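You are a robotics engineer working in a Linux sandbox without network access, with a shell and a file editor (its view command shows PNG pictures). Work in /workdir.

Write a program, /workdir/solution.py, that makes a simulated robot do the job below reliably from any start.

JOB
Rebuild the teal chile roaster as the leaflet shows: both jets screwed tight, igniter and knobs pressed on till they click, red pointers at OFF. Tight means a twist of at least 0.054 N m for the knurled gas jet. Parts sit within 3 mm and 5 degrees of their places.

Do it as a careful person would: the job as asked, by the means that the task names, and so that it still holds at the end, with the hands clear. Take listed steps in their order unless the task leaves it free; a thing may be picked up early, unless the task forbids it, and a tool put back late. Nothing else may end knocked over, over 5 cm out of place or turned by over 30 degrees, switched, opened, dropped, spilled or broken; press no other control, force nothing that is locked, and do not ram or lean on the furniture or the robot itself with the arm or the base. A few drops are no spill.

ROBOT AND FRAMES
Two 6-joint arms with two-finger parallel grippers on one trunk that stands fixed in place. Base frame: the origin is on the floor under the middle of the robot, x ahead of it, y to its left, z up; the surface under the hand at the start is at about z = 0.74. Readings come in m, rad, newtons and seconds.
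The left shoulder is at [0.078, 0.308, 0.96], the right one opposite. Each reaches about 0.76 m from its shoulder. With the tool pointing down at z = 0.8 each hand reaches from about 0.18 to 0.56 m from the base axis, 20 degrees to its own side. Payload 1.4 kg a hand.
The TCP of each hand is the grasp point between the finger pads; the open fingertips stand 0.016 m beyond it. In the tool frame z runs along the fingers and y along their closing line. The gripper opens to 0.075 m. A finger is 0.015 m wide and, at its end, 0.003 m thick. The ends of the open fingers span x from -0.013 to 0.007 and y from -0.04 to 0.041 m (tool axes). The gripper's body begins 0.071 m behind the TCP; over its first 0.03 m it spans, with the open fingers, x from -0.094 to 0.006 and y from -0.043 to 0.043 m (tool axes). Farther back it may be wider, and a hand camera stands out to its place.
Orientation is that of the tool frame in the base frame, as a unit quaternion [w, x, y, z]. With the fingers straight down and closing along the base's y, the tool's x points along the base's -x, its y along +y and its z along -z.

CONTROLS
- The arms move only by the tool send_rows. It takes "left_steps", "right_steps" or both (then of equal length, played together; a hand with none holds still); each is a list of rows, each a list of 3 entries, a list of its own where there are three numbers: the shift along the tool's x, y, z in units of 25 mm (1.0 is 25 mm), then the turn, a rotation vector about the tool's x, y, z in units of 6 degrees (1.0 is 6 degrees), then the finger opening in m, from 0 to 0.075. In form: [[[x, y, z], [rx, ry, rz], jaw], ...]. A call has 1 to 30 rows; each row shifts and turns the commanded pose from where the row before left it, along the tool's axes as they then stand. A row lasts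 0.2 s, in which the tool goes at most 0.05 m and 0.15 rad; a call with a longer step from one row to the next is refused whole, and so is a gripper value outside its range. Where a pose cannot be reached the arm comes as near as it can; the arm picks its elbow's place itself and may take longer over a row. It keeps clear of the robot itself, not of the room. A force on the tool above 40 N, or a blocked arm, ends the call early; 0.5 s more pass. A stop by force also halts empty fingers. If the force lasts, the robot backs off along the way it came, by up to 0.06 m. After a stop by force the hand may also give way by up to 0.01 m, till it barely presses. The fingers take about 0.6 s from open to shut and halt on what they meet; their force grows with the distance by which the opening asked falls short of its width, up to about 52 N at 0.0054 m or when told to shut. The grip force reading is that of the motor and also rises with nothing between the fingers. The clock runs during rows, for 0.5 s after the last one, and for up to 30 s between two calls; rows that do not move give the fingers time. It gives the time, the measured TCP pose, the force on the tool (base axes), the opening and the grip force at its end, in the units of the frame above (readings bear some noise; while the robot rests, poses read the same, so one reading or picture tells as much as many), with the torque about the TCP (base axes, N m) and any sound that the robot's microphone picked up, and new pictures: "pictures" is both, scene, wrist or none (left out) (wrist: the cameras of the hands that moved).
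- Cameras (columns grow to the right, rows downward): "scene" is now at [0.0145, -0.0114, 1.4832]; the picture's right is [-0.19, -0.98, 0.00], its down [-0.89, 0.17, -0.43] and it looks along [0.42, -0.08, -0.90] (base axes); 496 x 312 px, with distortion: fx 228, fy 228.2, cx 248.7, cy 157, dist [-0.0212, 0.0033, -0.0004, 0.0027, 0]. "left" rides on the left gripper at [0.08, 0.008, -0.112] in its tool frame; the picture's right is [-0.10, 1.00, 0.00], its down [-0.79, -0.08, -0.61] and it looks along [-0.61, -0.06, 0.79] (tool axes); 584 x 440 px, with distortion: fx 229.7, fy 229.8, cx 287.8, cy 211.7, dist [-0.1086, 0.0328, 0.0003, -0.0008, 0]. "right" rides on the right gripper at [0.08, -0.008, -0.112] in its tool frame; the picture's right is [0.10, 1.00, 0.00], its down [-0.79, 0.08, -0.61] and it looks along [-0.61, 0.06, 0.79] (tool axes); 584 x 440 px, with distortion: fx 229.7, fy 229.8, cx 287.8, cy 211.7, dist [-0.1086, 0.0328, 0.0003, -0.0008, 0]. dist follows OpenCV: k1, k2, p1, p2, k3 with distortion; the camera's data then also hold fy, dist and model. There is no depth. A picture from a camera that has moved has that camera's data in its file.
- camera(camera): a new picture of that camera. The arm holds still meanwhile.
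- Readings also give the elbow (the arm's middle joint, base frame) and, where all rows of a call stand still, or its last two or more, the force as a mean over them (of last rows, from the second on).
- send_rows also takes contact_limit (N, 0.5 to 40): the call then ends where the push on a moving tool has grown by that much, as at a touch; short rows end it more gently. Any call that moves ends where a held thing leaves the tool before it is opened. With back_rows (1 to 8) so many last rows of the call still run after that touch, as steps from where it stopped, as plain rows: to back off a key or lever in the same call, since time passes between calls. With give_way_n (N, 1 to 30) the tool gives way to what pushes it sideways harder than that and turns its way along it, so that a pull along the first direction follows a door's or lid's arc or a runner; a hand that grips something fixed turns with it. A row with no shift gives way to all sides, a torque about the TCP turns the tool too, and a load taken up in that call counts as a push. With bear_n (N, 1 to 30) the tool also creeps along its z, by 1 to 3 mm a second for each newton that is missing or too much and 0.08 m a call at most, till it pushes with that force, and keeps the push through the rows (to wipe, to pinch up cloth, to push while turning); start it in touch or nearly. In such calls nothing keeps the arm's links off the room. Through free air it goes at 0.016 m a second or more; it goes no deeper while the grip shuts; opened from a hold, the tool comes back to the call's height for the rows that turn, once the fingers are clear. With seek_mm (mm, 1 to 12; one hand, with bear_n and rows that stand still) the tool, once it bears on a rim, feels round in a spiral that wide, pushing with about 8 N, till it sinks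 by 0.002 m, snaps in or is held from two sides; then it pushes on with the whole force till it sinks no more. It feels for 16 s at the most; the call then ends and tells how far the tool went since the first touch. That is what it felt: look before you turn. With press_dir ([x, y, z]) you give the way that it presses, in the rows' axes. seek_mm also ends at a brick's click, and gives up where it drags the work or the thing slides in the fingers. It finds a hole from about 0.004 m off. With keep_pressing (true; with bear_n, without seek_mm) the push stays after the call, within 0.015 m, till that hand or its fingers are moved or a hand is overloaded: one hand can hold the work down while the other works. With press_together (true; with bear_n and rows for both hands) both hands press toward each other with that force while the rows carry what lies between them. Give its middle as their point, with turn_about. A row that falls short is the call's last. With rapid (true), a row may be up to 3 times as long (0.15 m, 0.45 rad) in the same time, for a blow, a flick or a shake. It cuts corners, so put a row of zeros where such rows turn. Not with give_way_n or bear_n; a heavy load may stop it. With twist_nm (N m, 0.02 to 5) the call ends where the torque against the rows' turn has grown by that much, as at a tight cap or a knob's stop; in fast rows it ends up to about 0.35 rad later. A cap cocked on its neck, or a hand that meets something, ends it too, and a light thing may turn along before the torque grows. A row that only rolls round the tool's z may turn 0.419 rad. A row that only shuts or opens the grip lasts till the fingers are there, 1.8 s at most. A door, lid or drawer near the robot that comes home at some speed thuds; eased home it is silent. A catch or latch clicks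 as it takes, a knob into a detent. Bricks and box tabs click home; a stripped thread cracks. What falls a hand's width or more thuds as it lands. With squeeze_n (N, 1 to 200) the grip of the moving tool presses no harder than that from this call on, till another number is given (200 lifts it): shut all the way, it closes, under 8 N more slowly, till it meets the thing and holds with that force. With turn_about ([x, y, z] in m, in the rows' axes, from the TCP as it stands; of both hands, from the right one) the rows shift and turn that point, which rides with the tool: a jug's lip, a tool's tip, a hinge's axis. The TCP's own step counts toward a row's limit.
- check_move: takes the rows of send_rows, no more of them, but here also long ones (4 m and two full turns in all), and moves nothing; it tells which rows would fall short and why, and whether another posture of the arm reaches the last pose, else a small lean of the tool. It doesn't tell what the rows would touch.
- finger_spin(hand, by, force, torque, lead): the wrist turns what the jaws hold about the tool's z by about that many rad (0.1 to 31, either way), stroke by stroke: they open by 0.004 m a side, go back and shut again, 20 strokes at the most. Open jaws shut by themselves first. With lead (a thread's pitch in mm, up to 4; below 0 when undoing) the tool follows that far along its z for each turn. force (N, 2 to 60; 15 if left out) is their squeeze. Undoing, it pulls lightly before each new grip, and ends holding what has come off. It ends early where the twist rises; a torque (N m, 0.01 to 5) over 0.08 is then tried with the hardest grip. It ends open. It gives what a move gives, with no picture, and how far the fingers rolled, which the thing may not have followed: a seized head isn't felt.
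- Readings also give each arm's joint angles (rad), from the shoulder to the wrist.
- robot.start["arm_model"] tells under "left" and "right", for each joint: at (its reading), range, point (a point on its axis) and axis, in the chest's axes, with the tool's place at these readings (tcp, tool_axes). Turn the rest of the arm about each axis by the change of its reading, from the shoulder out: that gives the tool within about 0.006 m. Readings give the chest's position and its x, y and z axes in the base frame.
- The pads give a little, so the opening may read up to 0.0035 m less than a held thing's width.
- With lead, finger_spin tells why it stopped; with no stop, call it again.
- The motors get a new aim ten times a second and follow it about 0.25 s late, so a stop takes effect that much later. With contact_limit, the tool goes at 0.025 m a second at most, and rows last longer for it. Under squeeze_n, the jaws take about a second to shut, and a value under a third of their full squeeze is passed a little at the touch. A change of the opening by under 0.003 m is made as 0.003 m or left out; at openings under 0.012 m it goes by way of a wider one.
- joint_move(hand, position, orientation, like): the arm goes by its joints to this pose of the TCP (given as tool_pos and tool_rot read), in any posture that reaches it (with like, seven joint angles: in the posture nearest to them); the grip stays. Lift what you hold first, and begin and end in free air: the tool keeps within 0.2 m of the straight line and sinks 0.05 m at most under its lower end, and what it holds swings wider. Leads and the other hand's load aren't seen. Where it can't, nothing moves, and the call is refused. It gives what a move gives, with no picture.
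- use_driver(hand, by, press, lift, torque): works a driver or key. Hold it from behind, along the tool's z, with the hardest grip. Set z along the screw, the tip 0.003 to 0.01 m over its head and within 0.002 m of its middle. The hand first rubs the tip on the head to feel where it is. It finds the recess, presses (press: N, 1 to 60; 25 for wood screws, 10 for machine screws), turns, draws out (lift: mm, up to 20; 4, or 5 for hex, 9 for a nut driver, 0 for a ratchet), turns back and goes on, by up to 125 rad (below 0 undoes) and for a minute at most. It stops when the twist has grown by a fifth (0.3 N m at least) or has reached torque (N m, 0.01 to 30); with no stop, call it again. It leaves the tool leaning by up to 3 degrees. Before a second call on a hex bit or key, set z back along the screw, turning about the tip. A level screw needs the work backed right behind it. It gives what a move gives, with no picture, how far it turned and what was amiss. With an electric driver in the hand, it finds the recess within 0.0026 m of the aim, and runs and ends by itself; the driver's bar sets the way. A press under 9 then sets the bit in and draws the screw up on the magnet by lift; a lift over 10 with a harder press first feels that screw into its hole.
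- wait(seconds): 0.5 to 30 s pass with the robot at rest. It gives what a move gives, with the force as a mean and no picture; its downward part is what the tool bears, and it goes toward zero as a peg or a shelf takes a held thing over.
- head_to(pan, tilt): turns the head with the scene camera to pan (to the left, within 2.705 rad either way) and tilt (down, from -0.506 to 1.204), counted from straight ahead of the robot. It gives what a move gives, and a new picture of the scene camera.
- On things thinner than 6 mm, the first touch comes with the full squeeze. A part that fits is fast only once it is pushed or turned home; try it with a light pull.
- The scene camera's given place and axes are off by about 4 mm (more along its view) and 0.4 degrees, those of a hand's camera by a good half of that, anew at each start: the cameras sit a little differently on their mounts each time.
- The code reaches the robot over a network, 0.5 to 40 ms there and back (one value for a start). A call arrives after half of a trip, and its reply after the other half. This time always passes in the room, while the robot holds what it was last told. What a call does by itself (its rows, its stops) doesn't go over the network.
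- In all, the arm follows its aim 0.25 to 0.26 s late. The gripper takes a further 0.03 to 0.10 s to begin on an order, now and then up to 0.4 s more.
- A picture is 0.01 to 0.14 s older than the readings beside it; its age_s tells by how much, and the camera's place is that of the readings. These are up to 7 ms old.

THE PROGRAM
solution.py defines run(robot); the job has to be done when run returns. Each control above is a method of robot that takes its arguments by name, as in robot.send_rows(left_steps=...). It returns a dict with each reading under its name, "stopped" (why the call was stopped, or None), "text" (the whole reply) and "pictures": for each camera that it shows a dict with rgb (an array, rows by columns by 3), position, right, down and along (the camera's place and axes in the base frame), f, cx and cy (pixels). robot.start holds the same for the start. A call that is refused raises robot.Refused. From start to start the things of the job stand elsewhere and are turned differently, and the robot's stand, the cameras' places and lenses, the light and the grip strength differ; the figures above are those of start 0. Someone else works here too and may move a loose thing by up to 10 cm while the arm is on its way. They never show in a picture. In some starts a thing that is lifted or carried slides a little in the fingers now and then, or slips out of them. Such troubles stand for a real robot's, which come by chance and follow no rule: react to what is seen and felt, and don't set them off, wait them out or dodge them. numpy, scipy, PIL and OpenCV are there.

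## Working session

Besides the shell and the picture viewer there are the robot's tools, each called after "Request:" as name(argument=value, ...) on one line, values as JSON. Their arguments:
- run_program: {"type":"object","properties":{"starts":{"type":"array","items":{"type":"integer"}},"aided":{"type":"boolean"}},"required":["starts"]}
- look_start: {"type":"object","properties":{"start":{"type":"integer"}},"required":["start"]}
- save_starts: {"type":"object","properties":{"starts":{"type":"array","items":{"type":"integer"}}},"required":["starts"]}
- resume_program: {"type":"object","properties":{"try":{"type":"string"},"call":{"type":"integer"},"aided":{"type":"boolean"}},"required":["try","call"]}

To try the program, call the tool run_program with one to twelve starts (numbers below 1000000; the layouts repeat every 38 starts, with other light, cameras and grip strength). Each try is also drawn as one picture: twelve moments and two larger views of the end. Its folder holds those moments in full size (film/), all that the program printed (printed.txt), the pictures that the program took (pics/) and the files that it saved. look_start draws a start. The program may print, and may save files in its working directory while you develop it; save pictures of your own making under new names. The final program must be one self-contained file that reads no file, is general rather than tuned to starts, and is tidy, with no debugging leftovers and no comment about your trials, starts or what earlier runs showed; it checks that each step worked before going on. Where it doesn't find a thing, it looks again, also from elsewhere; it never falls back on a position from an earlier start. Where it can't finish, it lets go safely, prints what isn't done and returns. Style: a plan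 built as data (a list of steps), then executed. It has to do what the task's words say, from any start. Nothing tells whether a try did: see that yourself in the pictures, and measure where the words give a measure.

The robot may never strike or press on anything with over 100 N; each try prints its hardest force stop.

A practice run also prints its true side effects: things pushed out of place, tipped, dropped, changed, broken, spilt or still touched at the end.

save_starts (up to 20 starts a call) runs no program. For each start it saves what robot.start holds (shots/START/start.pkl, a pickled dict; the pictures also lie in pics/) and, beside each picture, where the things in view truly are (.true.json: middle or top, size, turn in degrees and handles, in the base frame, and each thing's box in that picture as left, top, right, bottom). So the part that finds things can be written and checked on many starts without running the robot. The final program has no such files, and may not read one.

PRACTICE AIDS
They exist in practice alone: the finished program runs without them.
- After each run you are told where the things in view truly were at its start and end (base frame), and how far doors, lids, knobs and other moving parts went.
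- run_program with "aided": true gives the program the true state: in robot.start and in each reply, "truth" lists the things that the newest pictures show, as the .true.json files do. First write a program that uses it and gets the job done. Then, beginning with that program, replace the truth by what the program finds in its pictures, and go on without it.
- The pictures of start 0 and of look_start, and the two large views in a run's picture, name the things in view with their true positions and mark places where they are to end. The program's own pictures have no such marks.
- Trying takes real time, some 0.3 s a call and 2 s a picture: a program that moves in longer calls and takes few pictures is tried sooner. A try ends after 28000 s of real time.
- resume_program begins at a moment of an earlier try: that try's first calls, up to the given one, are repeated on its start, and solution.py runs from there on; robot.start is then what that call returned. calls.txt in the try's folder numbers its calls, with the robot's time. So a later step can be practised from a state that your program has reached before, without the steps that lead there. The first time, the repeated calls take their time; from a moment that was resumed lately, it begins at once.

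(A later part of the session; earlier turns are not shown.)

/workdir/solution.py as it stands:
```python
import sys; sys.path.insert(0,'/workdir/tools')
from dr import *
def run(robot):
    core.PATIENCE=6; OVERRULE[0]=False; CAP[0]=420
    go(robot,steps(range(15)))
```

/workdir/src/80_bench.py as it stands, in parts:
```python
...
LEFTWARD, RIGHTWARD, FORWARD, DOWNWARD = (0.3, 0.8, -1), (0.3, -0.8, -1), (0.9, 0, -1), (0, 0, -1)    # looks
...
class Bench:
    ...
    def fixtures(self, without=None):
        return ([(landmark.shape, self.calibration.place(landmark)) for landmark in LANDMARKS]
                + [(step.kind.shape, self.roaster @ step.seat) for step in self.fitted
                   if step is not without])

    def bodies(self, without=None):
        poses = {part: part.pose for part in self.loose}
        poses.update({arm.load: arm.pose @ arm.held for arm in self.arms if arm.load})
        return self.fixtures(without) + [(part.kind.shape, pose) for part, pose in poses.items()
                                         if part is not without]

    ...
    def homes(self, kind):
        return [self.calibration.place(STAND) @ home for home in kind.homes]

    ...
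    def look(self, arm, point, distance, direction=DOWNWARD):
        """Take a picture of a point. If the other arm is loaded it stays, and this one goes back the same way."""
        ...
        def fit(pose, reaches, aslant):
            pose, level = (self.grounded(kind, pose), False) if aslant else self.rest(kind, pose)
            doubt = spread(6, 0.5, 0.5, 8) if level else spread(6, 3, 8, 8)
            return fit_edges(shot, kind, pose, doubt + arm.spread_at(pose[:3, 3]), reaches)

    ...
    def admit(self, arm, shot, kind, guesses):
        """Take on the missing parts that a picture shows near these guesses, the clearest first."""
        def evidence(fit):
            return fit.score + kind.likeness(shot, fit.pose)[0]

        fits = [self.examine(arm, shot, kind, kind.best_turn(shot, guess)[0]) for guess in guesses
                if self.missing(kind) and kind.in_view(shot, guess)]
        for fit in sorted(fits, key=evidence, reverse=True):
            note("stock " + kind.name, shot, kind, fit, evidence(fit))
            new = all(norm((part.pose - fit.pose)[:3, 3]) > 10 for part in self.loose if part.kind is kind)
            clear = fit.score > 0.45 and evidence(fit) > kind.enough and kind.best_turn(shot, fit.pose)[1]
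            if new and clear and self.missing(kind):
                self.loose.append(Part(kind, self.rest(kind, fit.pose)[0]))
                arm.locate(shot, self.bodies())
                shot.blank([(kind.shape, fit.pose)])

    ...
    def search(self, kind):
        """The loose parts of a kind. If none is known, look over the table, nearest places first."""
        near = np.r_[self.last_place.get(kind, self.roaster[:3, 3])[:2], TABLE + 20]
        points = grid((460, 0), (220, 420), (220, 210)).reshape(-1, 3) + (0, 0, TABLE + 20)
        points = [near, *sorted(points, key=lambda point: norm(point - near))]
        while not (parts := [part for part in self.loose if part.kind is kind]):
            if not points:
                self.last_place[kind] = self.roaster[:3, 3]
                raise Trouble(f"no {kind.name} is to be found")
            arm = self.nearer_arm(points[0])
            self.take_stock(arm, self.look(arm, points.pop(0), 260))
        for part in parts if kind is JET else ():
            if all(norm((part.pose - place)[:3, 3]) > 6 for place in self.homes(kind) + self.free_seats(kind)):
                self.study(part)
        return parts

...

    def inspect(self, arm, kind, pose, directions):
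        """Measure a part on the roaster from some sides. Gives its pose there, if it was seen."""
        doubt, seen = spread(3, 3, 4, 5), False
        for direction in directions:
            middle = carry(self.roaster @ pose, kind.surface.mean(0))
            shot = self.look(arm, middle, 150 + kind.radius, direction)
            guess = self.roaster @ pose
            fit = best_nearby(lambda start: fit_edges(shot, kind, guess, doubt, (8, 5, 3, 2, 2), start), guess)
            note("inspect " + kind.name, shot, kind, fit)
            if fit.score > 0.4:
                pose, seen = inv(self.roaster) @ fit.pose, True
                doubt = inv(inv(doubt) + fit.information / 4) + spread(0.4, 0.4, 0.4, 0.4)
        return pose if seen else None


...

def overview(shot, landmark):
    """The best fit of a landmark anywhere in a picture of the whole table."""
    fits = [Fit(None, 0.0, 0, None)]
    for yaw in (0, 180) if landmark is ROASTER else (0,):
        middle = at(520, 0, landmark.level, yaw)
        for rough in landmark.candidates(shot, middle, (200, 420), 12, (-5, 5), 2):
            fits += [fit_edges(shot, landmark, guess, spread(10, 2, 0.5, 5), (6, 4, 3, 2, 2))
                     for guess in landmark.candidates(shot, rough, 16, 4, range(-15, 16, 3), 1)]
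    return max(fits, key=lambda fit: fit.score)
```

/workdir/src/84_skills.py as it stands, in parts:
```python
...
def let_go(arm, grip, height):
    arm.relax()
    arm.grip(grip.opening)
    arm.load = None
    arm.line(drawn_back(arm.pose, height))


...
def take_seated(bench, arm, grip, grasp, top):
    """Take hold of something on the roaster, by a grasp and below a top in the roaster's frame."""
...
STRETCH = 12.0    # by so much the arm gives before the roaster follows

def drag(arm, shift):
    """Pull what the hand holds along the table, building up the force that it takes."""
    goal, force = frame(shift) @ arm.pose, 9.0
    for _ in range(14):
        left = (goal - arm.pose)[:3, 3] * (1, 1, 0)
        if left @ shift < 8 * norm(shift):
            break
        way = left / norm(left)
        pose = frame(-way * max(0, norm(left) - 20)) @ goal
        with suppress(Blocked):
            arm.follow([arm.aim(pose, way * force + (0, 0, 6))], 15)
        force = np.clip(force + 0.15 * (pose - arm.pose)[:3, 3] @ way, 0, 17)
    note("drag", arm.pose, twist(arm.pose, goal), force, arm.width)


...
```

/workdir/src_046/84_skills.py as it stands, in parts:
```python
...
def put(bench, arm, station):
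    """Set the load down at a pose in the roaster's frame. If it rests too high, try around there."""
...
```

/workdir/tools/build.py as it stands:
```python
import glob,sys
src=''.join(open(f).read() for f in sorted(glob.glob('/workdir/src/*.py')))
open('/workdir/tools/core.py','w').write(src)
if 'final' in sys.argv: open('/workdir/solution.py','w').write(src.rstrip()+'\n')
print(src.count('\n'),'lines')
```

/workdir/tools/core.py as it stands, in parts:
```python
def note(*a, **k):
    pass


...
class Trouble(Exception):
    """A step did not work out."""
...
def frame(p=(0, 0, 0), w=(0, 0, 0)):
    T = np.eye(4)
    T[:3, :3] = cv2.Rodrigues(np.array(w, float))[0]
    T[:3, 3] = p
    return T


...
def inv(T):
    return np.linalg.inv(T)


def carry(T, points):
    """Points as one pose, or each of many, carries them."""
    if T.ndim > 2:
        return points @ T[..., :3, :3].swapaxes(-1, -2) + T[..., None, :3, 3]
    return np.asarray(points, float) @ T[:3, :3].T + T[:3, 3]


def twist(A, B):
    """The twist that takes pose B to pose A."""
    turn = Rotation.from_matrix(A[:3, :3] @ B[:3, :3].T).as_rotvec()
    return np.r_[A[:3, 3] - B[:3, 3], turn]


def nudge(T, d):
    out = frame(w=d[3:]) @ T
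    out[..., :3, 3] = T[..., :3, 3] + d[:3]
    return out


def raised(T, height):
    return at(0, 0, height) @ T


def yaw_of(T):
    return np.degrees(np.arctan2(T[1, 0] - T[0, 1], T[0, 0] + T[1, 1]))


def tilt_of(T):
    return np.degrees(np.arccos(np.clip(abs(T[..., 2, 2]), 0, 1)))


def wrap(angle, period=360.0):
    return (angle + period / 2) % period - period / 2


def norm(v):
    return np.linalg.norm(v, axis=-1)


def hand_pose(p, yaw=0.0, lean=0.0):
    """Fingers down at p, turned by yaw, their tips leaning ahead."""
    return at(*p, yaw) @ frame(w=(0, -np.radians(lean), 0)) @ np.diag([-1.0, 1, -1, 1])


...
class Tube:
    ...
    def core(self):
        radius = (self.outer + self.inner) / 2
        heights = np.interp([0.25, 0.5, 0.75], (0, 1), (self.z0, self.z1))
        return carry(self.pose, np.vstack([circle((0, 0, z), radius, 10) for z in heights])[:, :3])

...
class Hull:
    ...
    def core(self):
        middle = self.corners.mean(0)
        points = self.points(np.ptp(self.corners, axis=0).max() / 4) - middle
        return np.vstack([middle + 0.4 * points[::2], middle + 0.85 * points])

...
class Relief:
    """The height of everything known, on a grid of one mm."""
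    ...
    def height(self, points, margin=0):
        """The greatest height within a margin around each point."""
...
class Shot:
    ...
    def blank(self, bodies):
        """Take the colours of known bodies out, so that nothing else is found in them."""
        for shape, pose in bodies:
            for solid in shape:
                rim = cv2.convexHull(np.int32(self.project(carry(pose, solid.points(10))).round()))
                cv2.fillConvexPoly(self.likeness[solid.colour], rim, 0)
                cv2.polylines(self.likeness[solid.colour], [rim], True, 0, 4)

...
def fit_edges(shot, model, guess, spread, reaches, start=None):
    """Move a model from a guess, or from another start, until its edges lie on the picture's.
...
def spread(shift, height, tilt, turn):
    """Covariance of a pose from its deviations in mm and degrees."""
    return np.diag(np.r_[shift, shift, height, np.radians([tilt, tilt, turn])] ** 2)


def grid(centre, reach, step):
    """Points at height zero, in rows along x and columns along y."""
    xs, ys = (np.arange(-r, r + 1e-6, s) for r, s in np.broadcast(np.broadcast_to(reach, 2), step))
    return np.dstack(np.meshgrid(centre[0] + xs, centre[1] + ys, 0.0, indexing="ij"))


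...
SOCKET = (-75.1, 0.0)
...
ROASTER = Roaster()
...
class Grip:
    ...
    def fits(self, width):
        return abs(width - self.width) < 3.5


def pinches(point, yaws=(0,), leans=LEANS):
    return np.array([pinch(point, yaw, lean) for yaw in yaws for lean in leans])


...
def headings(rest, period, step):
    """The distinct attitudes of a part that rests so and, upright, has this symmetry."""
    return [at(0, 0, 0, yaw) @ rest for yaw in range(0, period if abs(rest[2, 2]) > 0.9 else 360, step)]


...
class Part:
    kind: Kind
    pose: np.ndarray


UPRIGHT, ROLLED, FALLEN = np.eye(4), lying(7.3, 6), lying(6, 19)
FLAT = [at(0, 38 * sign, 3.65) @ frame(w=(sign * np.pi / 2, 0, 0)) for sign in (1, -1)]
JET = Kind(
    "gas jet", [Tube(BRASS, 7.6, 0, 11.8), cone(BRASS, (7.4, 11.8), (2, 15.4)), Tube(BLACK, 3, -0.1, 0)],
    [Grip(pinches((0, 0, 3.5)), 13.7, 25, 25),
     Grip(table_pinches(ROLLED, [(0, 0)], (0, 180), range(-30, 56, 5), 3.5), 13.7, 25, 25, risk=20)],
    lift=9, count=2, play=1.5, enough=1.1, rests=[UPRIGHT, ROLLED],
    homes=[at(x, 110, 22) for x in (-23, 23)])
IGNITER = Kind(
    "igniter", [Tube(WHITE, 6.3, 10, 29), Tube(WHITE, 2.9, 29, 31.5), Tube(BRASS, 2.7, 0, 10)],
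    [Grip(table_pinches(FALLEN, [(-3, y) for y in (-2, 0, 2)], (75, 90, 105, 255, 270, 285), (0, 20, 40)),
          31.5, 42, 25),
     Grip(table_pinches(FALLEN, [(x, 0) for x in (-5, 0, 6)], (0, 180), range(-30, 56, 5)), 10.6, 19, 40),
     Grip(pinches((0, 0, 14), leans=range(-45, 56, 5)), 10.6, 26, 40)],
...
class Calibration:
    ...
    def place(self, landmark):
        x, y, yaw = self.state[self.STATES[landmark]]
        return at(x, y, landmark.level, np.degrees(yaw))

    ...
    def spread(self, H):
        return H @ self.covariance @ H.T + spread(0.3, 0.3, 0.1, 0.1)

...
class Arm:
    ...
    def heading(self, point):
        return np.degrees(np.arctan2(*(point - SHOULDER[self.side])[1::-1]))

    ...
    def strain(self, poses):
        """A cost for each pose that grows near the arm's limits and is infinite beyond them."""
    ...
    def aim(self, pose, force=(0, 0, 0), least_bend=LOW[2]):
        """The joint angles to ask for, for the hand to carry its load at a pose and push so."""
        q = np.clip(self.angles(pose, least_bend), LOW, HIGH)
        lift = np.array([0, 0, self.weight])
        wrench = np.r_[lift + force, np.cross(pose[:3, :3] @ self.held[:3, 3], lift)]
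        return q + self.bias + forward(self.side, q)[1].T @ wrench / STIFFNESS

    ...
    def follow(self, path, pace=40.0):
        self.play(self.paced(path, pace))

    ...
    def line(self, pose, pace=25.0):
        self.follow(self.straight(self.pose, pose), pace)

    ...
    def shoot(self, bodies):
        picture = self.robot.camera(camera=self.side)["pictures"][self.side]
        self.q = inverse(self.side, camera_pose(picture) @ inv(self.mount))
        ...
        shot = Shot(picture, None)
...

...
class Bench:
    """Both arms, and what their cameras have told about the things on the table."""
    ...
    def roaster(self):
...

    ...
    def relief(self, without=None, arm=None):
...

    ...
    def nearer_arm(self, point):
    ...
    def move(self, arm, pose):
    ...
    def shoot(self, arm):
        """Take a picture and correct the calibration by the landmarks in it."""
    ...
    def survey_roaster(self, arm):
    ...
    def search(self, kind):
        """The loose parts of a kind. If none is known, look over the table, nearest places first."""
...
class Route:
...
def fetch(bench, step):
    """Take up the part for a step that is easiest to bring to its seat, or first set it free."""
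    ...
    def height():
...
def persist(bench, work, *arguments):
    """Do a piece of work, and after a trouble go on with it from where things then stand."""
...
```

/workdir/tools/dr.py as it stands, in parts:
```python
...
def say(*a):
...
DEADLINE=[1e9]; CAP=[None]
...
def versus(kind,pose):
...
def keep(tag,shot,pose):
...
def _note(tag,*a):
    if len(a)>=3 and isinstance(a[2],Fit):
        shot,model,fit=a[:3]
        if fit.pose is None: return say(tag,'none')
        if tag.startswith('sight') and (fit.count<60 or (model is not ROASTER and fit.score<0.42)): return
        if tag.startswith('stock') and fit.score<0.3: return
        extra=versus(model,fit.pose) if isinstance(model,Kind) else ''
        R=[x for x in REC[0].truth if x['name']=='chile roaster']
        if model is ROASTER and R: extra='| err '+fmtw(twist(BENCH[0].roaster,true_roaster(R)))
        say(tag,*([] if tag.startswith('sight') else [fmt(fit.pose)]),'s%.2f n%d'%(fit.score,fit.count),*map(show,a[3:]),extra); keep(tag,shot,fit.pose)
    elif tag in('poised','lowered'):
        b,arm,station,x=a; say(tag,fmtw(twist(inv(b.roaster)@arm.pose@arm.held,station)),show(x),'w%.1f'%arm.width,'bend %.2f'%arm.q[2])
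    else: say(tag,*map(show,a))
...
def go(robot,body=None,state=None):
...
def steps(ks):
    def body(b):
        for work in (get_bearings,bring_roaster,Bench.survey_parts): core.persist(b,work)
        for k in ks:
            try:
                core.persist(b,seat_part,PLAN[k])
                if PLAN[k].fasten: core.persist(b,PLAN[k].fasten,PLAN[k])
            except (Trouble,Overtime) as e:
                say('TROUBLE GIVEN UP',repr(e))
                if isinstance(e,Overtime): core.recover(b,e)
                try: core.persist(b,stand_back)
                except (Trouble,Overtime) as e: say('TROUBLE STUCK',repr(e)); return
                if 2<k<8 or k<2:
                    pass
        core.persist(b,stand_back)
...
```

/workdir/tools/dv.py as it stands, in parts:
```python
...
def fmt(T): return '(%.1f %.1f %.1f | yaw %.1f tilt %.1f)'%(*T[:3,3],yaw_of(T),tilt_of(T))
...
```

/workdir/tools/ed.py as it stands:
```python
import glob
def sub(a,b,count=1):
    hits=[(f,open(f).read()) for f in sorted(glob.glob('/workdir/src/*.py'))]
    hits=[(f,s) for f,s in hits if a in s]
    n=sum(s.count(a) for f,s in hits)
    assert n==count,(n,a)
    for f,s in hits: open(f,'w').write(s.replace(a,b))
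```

```bash
cd /workdir; cat > /tmp/e3.py <<'E'
s=open('/workdir/src/84_skills.py').read()
a=s.index('def drag(arm, shift):')
s=s[:a]+'''def drag(bench, arm, grip, shift):
    """Pull the roaster along the table, building up the force that it takes, while the hold is good."""
    goal, force, bench.surveyed = frame(shift) @ arm.pose, 9.0, False
    for _ in range(14):
        before = arm.pose
        left, rise = (goal - before)[:3, 3] * (1, 1, 0), (before - goal)[2, 3]
        if left @ shift < 8 * norm(shift) or rise > 3.5:
            break
        way = left / norm(left)
        pose = frame(-way * max(0, norm(left) - 20)) @ goal
        with suppress(Blocked):
            arm.follow([arm.aim(pose, way * force + (0, 0, np.clip(7 - 2.5 * rise, -3, 6)))], 15)
        if not grip.fits(arm.width):
            raise Trouble("the roaster has slipped out of the fingers")
        bench.calibration.put(ROASTER, frame((arm.pose - before)[:3, 3]) @ bench.roaster, 6, 3)
        force = np.clip(force + 0.15 * (pose - arm.pose)[:3, 3] @ way, 0, 17)
    note("drag", arm.pose, twist(arm.pose, goal), force, arm.width)


def towing_grasp(bench, arm):
    """A grasp on a fitting on the roaster's middle line, within reach and with room for the pull."""
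    options = []
    for point, yaw, grip in (((*SOCKET, 1.0), -45 * arm.sign, Grip(None, 18.8, 33)),
                             ((42.6, 0, 0.5), wrap(yaw_of(bench.roaster), 180) - 90 * arm.sign, Grip(None, 4.8, 19))):
        point = carry(bench.roaster, point)
        grasps = pinches(point, [yaw], range(0, 50, 3))
        cost = (arm.strain(grasps) + arm.strain(raised(grasps, 20)) + 0.5 * tilt_of(grasps)
                + 0.5 * abs(point[0] - 465) + 40 * sum(norm(pose[:3, 3] - point) < 50 for pose in arm.failures))
        options.append((cost.min(), grip, grasps[cost.argmin()]))
    cost, grip, grasp = min(options, key=lambda option: option[0])
    if cost == np.inf:
        raise Trouble("the roaster is out of reach")
    return grip, grasp


def bring_roaster(bench):
    """Slide the roaster straight in, to where upright hands can work on it."""
    arm = bench.nearer_arm(bench.roaster[:3, 3])
    lane = carry(bench.roaster, (-32, 0, 0))[1]
    goal = 345 if abs(yaw_of(bench.roaster)) < 90 else 320
    for _ in range(10):
        if bench.roaster[0, 3] < goal + 18:
            return
        grip, grasp = towing_grasp(bench, arm)
        take_seated(bench, arm, grip, inv(bench.roaster) @ grasp, 9)
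        try:
            drag(bench, arm, grip, np.array([max(-100, goal - bench.roaster[0, 3]) - STRETCH,
                                             np.clip(lane - grasp[1, 3], -10, 10), 0]))
        except Trouble:
            arm.failures.append(grasp)
            raise
        let_go(arm, grip, 35)
        if ROASTER not in bench.shoot(arm).landmarks:
            bench.survey_roaster(arm)
    raise Trouble("the roaster does not come within reach")
'''
open('/workdir/src/84_skills.py','w').write(s)
E
cd tools; python /tmp/e3.py; python build.py; python lg.py 49 24 1 73 200 | cut -c1-200 | grep -v "sight roaster s0.[01]" | head -40
```

```text
2241 lines
##### 049_start24
#73 overview roaster (486.3 -99.0 797.5 | yaw 4.2 tilt 0.6) s0.73 n454 | err (-102.6 8.6 0.0 | 0.0 0.0 0.1)
#73 overview board (565.5 194.3 740.0 | yaw -0.3 tilt 0.1) s0.91 n177 
#73 overview stand (451.7 -393.1 739.6 | yaw -2.6 tilt 0.1) s0.89 n76 
#73 TROUBLE the roaster was not where it had been
#82 gripped 5.00 4.80 (-0.6 0.0 1.0 | 0.1 -1.1 1.2)
#84 ** send_rows stopped in row 4 (right hand): the held thing left the tool; the commanded pose is now the measured one
#84 TROUBLE the right arm stopped: stopped in row 4 (right hand): the held thing left the tool; the commanded pose is now the measured one
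#90 TROUBLE the roaster is not where it was
#101 sight roaster s0.29 n406 (70.8 -11.1 0.7 | -1.1 -0.2 -0.1) 119.50 | err (-81.5 10.7 0.0 | 0.0 0.0 0.2)
#103 overview roaster (486.5 -98.8 797.6 | yaw 4.2 tilt 0.6) s0.72 n454 | err (-81.5 10.7 0.0 | 0.0 0.0 0.2)
#103 overview board (565.2 194.3 740.2 | yaw -0.2 tilt 0.1) s0.91 n177 
#103 overview stand (451.6 -393.5 739.6 | yaw -2.1 tilt 0.1) s0.88 n76 
#103 TROUBLE the roaster was not where it had been
Traceback (most recent call last):
  File "/workdir/tools/dr.py", line 83, in go
    if body: body(B(REC[0]))
             ~~~~^^^^^^^^^^^
  File "/workdir/tools/dr.py", line 111, in body
    for work in (get_bearings,bring_roaster,Bench.survey_parts): core.persist(b,work)
                                                                 ~~~~~~~~~~~~^^^^^^^^
  File "/workdir/tools/dr.py", line 80, in logged
    say('=====',work.__name__,*[s.name for s in a],'real %.0f cpu %.0f'%(time.time()-T0,time.process_time())); DEADLINE[0]=REC[0].t+CAP[0] if CAP[0] else 1e9; return persist(bench,work,*a)
                                                                                                                                                                      ~~~~~~~^^^^^^^^^^^^^^^
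  File "/workdir/tools/core.py", line 2195, in persist
    raise Trouble(str(trouble))
core.Trouble: the roaster was not where it had been
#103 end real 137 cpu 13
```

```bash
cd /workdir; cat > /tmp/e4.py <<'E'
from ed import sub
sub("((*SOCKET, 1.0), -45 * arm.sign","((*SOCKET, 0), -45 * arm.sign")
sub("((42.6, 0, 0.5), wrap","((42.6, 0, -1.5), wrap")
E
cd tools; PYTHONPATH=. python /tmp/e4.py; python build.py; cat hist.py; python hist.py 49 27 igniter 420 | cut -c1-190 | head -40; python hist.py 49 35 "gas jet" 330 | cut -c1-190 | head -30
```

```text
2241 lines
"""hist.py run start name : how the true places of a kind changed"""
import sys,pickle
L=pickle.load(open(f'/workdir/runs/{int(sys.argv[1]):03d}_start{sys.argv[2]}/log.pkl','rb')); seen=[]; hi=int(sys.argv[4]) if len(sys.argv)>4 else 1e9
for i,(n,k,r) in enumerate(L):
    if i>hi: break
    for t in r.get('truth') or []:
        if sys.argv[3] in t['name']:
            v=[round(1000*c) for c in t['centre']]+[t['tilt']]
            if all(max(abs(a-b) for a,b in zip(v,w))>2 for w in seen): seen.append(v); print(' #%d'%(i+1),v,t['yaw'],end=';')
print()
 #1 [504, -165, 746, 90] -133.0;
 #1 [472, -235, 770, 0] -90.0; #6 [518, -235, 770, 0] -90.0; #104 [471, -235, 785, 2] -102.0; #105 [348, -22, 831, 1] -94.0; #106 [347, -22, 828, 1] -94.0; #108 [350, -27, 818, 2] -94.0; #11
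```

```bash
cd /workdir; grep -n "igniter\|TROUBLE" runs/049_start27/log.txt | grep -v "=====" | cut -d: -f2- | cut -c1-170 | head -24; echo; grep "gas jet\|TROUBLE\|rake\|sight stand" runs/049_start35/log.txt | cut -c1-200 | sed -n 1,40p
```

```text
#68 t124 stock igniter (546.3 -285.9 740.0 | yaw 0.1 tilt 0.0) s0.40 n21 0.57 | err [  42.3 -120.9   10. ] tilt 90
#71 t132 stock igniter (497.2 -175.7 740.0 | yaw 0.0 tilt 0.0) s0.55 n33 1.44 | err [ -6.8 -10.7  10. ] tilt 90
#71 t132 stock igniter (483.6 -185.6 746.0 | yaw 41.5 tilt 90.0) s0.49 n26 0.73 | err [ -8.4 -10.   -0. ] tilt 90
#71 t132 stock igniter (505.0 -166.1 740.0 | yaw 0.0 tilt 0.1) s0.50 n24 0.74 | err [ 1.  -1.1 10. ] tilt 90
#376 t668 again igniter (497.9 -168.1 740.0 | yaw 0.1 tilt 0.0) s0.32 n34 | err [-6.1 -3.1 10. ] tilt 90
#376 t668 TROUBLE the igniter is not where it was
#381 t676 stock igniter (492.6 -173.3 740.3 | yaw 0.1 tilt 12.6) s0.89 n27 1.81 | err [-8.2 -9.6  9.9] tilt 90
#381 t676 stock igniter (492.8 -173.2 740.3 | yaw 0.2 tilt 11.9) s0.89 n27 0.77 | err [-8.2 -9.6 10. ] tilt 90
#381 t676 stock igniter (497.6 -168.0 740.2 | yaw 0.0 tilt 12.6) s0.85 n27 1.00 | err [-3.3 -4.5  9.8] tilt 90
#381 t676 stock igniter (512.0 -154.1 745.3 | yaw -130.7 tilt 85.4) s0.76 n38 0.73 | err [-2.6 -1.   0.6] tilt 90
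#381 t676 stock igniter (487.0 -181.9 746.0 | yaw 48.8 tilt 90.0) s0.63 n45 1.09 | err [-6.4 -4.9 -0. ] tilt 90
#381 t676 stock igniter (482.5 -182.0 746.0 | yaw 40.5 tilt 90.0) s0.55 n36 0.74 | err [-9.3 -6.6 -0. ] tilt 90
#381 t676 stock igniter (520.1 -164.2 746.0 | yaw -166.6 tilt 90.0) s0.32 n45 0.24 | err [ 0.5 -2.9  0. ] tilt 90
#384 t686 again igniter (494.2 -172.3 740.8 | yaw 1.2 tilt 11.8) s0.25 n39 | err [-7.  -5.7 10.5] tilt 90
#384 t686 TROUBLE the igniter is not where it was
#389 t695 stock igniter (497.8 -168.0 740.1 | yaw -0.1 tilt 11.4) s0.85 n27 1.72 | err [-3.4 -4.5  9.7] tilt 90
#389 t695 stock igniter (493.8 -172.6 740.2 | yaw -0.1 tilt 10.3) s0.90 n28 1.00 | err [ -9.  -10.2  10. ] tilt 90
#389 t695 stock igniter (493.7 -172.6 740.2 | yaw -0.1 tilt 10.3) s0.90 n28 1.00 | err [ -9.  -10.1  10. ] tilt 90
#389 t695 stock igniter (512.8 -154.7 746.0 | yaw -135.1 tilt 90.0) s0.74 n42 1.09 | err [-2.6 -1.  -0. ] tilt 90
#389 t695 stock igniter (487.0 -182.0 746.0 | yaw 48.3 tilt 90.0) s0.60 n46 0.54 | err [-6.4 -5.  -0. ] tilt 90
#389 t695 stock igniter (513.2 -155.2 746.0 | yaw -136.9 tilt 90.0) s0.61 n44 0.95 | err [-2.5 -1.1 -0. ] tilt 90
#389 t695 stock igniter (482.4 -183.1 746.0 | yaw 41.6 tilt 90.0) s0.54 n36 0.62 | err [-9.6 -7.5 -0. ] tilt 90
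#392 t704 again igniter (490.2 -169.8 739.8 | yaw 0.2 tilt 4.0) s0.54 n26 | err [-14.3  -3.8   9.8] tilt 90
#392 t704 TROUBLE the igniter is not where it was

#6 t11 sight stand s0.82 n106 (-3.0 12.4 0.4 | 0.1 0.2 0.3) 2.55 
#84 t127 sight stand s0.96 n274 (-0.7 -5.9 0.8 | 0.1 -0.2 0.2) 1.89 
#84 t127 stock gas jet (473.0 -243.0 762.0 | yaw -1.2 tilt 0.0) s0.61 n38 1.44 | err [ 0.9 -8.  -0. ] tilt 0
#84 t127 stock gas jet (518.1 -244.7 761.9 | yaw -0.1 tilt 0.0) s0.46 n37 1.35 | err [-0.  -9.7 -0.1] tilt 0
#87 t133 sight stand s0.96 n189 (1.3 -0.9 1.4 | -0.1 0.6 0.1) 9.00 
#94 t154 ===== seat_part screw in the left gas jet real 144 cpu 17
#98 t168 sight stand s0.96 n176 (0.6 2.1 -0.9 | 0.2 -0.1 0.1) 1.82 
#98 t168 again gas jet (473.1 -237.1 762.0 | yaw -1.3 tilt 0.1) s0.66 n57 | err [ 1.  -2.1 -0. ] tilt 0
#107 t184 load gas jet (346.9 -23.1 821.5 | yaw 6.1 tilt 0.8) s0.96 n28 (0.1 0.2 0.2 | 0.0 -0.5 0.1) | err [-0.2 -1.2  1.5] rel [-0.7 -1.6  1.5] true [-3.7 27.1 20. ] tilt 1
#121 t210 sight stand s0.97 n63 (-0.0 0.2 -0.7 | 0.1 0.0 0.0) 0.35 
#121 t210 inspect gas jet (350.7 -26.3 803.5 | yaw 6.2 tilt 1.6) s0.90 n60 | err [0.7 1.9 0.4] rel [-0.8  1.3  0.4] true [ 0.2 21.7  3. ] tilt 0
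#124 t216 inspect gas jet (350.6 -26.6 802.8 | yaw 5.7 tilt 2.0) s0.69 n60 | err [ 0.7  1.5 -0.2] rel [-0.6  1.  -0.2] true [ 0.2 21.7  3. ] tilt 0
#124 t216 ===== screw screw in the left gas jet real 198 cpu 20
#225 t376 ===== seat_part screw in the right gas jet real 356 cpu 21
#228 t379 sight stand s1.00 n169 (-0.1 -0.3 -0.1 | -0.1 0.4 0.2) 2.86 
#228 t379 study gas jet (527.0 -236.6 767.0 | yaw -158.5 tilt 86.9) s0.65 n51 [0.4 0.5 0.3 0.2 0.4 0.5 0.5 0.5 0.6 0.5 0.6 0.5 0.5] | err [ 1.5 -4.4 -3.3] tilt 0
#231 t389 sight stand s0.99 n216 (-0.8 3.1 0.4 | -0.4 0.1 -0.1) 6.26 
#231 t389 study gas jet (525.5 -233.6 769.1 | yaw -162.9 tilt 89.9) s0.50 n71 [0.5 0.9 0.5 0.5 0.9 1.  1.  1.1 1.1 0.7 1.1 1.  0.7] | err [-0.2 -0.9 -0.8] tilt 0
#234 t396 sight stand s1.00 n127 (-1.5 0.8 0.9 | -0.5 0.4 -0.1) 4.22 
#234 t396 study gas jet (524.0 -235.3 768.8 | yaw -160.8 tilt 89.9) s0.63 n71 [0.9 1.2 0.7 0.6 1.3 1.4 1.5 1.7 1.8 1.3 1.4 1.2 1. ] | err [-1.6 -2.9 -1.1] tilt 0
#234 t396 rake 8.08 (521.7 -233.9 786.4 | yaw 19.2 tilt 15.0) (-13.8 39.7 0.0 | yaw 0.0 tilt 0.0)
#237 t404 sight stand s0.97 n176 (-0.4 -0.4 0.3 | -0.1 0.2 -0.1) 1.46 
#237 t404 again gas jet (523.9 -234.2 769.1 | yaw -154.7 tilt 90.0) s0.67 n71 | err [-1.3 -2.6 -0.8] tilt 0
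#244 t417 sight stand s0.95 n142 (0.5 0.3 0.4 | -0.1 0.1 -0.1) 2.57 
#244 t417 again gas jet (506.6 -203.6 768.4 | yaw -152.6 tilt 81.2) s0.31 n72 | err [-9.5 -7.2 20.3] tilt 90
#247 t423 sight stand s0.98 n88 (0.7 -0.3 2.3 | -0.3 -0.1 0.1) 3.34 
#247 t423 stock gas jet (510.9 -203.8 739.9 | yaw 0.0 tilt 0.0) s1.00 n29 1.83 | err [ 1.8 -3.8  0.9] tilt 90
#247 t423 stock gas jet (511.4 -210.6 761.3 | yaw 0.0 tilt 1.4) s0.55 n29 0.55 | err [  2.2 -10.5  22.3] tilt 90
#250 t428 sight stand s0.99 n112 (-1.2 -1.7 1.4 | -0.3 0.3 -0.3) 4.23 
#250 t428 study gas jet (513.2 -212.2 748.9 | yaw 115.2 tilt 88.6) s1.00 n26 [1.  0.5 0.6 0.6 0.8 1.  0.5 0.7 0.6 0.5 0.6 0.4 0.7] | err [ 0.7 -5.   1.8] tilt 90
#253 t436 sight stand s0.95 n190 (-0.8 2.5 0.6 | -0.3 0.1 0.0) 6.00 
#253 t436 study gas jet (512.8 -204.0 741.3 | yaw -2.1 tilt 22.4) s0.95 n57 [1.9 0.9 1.2 1.2 1.7 1.7 1.1 1.2 1.1 0.9 1.2 1.  1.3] | err [ 1.3 -2.   1.7] tilt 90
#256 t443 sight stand s0.99 n117 (-0.7 1.6 0.5 | -0.4 -0.0 -0.2) 5.03 
#256 t443 study gas jet (510.8 -204.1 743.1 | yaw 0.0 tilt 26.7) s0.74 n58 [2.7 1.6 1.6 1.6 2.5 2.5 1.6 1.9 1.6 1.5 1.8 1.4 1.9] | err [-1.7 -3.1  3.2] tilt 90
#256 t443 TROUBLE the gas jet lies where no hand can take it
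#261 t453 sight stand s0.99 n94 (0.4 -0.7 2.2 | -0.3 -0.0 0.1) 2.83 
#261 t453 stock gas jet (510.9 -203.8 739.9 | yaw 0.0 tilt 0.0) s1.00 n29 1.80 | err [ 1.7 -3.8  0.9] tilt 90
#261 t453 stock gas jet (511.0 -211.6 761.4 | yaw 0.0 tilt 1.2) s0.61 n28 0.61 | err [  1.9 -11.4  22.4] tilt 90
#264 t458 sight stand s0.99 n155 (-0.7 -1.3 1.0 | -0.2 0.1 -0.2) 2.26 
#264 t458 study gas jet (513.3 -211.7 748.9 | yaw 115.0 tilt 87.9) s1.00 n25 [1.  0.5 0.6 0.6 0.8 1.  0.7 0.7 0.6 0.5 0.5 0.4 0.7] | err [ 0.8 -4.5  1.8] tilt 90
```

```bash
cd /workdir; cat > /tmp/e5.py <<'E'
from ed import sub
sub('''    kind: Kind
    pose: np.ndarray

''','''    kind: Kind
    pose: np.ndarray
    doubtful: bool = False    # whether it may lie in another way than one picture suggested

''')
sub('''                self.loose.append(Part(kind, self.rest(kind, fit.pose)[0]))
''','''                astray = all(norm((fit.pose - home)[:3, 3]) > 6 for home in self.homes(kind))
                self.loose.append(Part(kind, self.rest(kind, fit.pose)[0], astray and kind in (JET, IGNITER)))
''')
s=open('/workdir/src/80_bench.py').read()
a=s.index('        for part in parts if kind is JET else ():'); b=s.index('    def inspect(self, arm, kind, pose, directions):')
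s=s[:a]+'''        for part in parts:
            if part.doubtful:
                self.study(part)
        return parts

    def study(self, part):
        """Tell from three sides how a small part lies."""
        kind, arm = part.kind, self.nearer_arm(part.pose[:3, 3])
        point, shots = carry(part.pose, kind.surface.mean(0)), []
        for direction in (LEFTWARD, RIGHTWARD, FORWARD):
            shots.append(self.look(arm, point, 140, direction))
            shots[-1].blank(self.bodies(without=part))
        places = grid(point[:2], 30, 1.5).reshape(-1, 3)
        places[:, 2] = Relief(self.fixtures()).height(places)
        merit, pose = likeliest_rest(kind, shots, places)
        note("study", shots, kind, merit, pose)
        part.pose, part.doubtful = pose if merit > 1 else part.pose, False

'''+s[b:]
s=s.replace('''def overview(shot, landmark):''','''def likeliest_rest(kind, shots, places):
    """The level pose at one of these places that suits all pictures best, after its merit."""
    options = []
    for rest in kind.rests:
        for attitude in headings(rest, kind.symmetry, 20):
            likeness = np.mean([kind.likeness(shot, attitude, places) for shot in shots], 0)
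            pose = frame(places[likeness.argmax()]) @ attitude
            fits = [fit_edges(shot, kind, pose, spread(1.5, 0.7, 0.7, 5), (6, 4, 2, 2)) for shot in shots]
            mean = nudge(pose, np.mean([twist(fit.pose, pose) for fit in fits], 0))
            options.append((likeness.max() + np.mean([fit.score for fit in fits]), mean))
    return max(options, key=lambda option: option[0])


def overview(shot, landmark):''')
open('/workdir/src/80_bench.py','w').write(s)
s=open('/workdir/tools/dr.py').read()
s=s.replace('''    elif tag in('poised','lowered'):''','''    elif tag=='study':
        shots,kind,merit,pose=a; say('study',kind.name,fmt(pose),'%.2f'%merit,versus(kind,pose))
        for sh in shots: keep('study '+kind.name,sh,pose)
    elif tag in('poised','lowered'):''')
open('/workdir/tools/dr.py','w').write(s)
E
cd tools; PYTHONPATH=. python /tmp/e5.py; python build.py; cat drops.py | head -40; cat h_full.py
```

```text
2253 lines
import sys,glob,re,pickle
import numpy as np
NAMES={'jet':'knurled gas jet','igniter':'spark igniter','burner':'burner body','large flame ring':'large flame ring','large flame cover':'large flame cover','small flame ring':'small flame ring','small flame cover':'small flame cover','support':'pan support','knob':'gas knob','screen':'roasting screen'}
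for run in map(int,sys.argv[1:]):
  for d in sorted(glob.glob(f'/workdir/runs/{run:03d}_start*')):
    try: T=open(d+'/log.txt').read().split('\n'); L=pickle.load(open(d+'/log.pkl','rb'))
    except Exception: continue
    cur=''; out=[]; npick=0
    for l in T:
        if '=====' in l: cur=l.split('=====')[1].split('real')[0]
        if ' gripped ' in l: npick+=1; g=int(l.split()[0][1:])
        if 'left the tool' in l and '**' in l:
            n=int(l.split()[0][1:]); name=next((v for k,v in NAMES.items() if k in cur and (k!='jet' or 'burner' not in cur) and (k!='support' or 'screen' not in cur)),None)
            side='left' if 'left hand' in l else 'right'
            try: p=np.array(L[n-1][2][side+'_tool_pos'])*1000
            except Exception: continue
            before=[t for (_,_,r) in L[:n-1] for t in (r.get('truth') or []) if t['name']==name]
            res=None
            for (_,_,r) in L[n:n+40]:
                ts=[t for t in r.get('truth') or [] if t['name']==name and all(np.linalg.norm(np.subtract(t['centre'],b['centre']))>0.002 for b in before[-40:])]
                if ts: res=ts[0]; break
            out.append(f"#{n}(+{n-g}) {name} at {p.round().astype(int).tolist()} -> "+(f"{(np.array(res['centre'])*1000).round().astype(int).tolist()} t{res['tilt']}" if res else '?'))
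    print(d.split('/')[-1],npick,'picks',*out,sep='\n    ' if out else ' ')
import sys; sys.path.insert(0,'/workdir/tools')
from dr import *
def run(robot):
    core.PATIENCE=6; OVERRULE[0]=False; CAP[0]=420
    go(robot,steps(range(15)))
```

```bash
cd /workdir; cat > solution.py <<'E'
import sys,os; sys.path.insert(0,'/workdir/tools')
from dr import *
def run(robot):
    core.PATIENCE=5; CAP[0]=330
    start=int(os.getcwd().split('start')[-1]); rng=np.random.default_rng(start)
    def body(b):
        for work in (get_bearings,bring_roaster,Bench.survey_parts): core.persist(b,work)
        b.search(IGNITER)
        core.persist(b,seat_part,PLAN[0])
        for k in range(3):
            try:
                if PLAN[1] in b.fitted: b.fitted.remove(PLAN[1]); b.loose.append(Part(JET,b.roaster@PLAN[1].seat))
                DEADLINE[0]=1e9
                core.fetch(b,PLAN[1]); arm=b.carrier
                if arm is None: continue
                S=b.calibration.place(STAND)
                p=[np.r_[rng.uniform(260,380),arm.sign*rng.uniform(200,330),0],carry(b.roaster,(rng.uniform(-70,60),arm.sign*rng.uniform(55,70),0)),carry(S,(rng.uniform(-75,10),rng.uniform(70,110),0))][(k+start)%3]
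                p[2]=b.relief().height(p,6)+28
                T=hand_pose(p,arm.heading(p)+rng.uniform(-40,40),rng.uniform(25,45))
                b.move(arm,T); arm.grip(40); arm.load=None; arm.weight=0; b.last_place[JET]=p; say('DROPPED',p)
                arm.line(raised(arm.pose,40))
                core.persist(b,seat_part,PLAN[1])
            except (Trouble,Overtime) as e:
                say('TROUBLE GIVEN UP',repr(e)); return
    go(robot,body)
E
```

```text
(no output)
```

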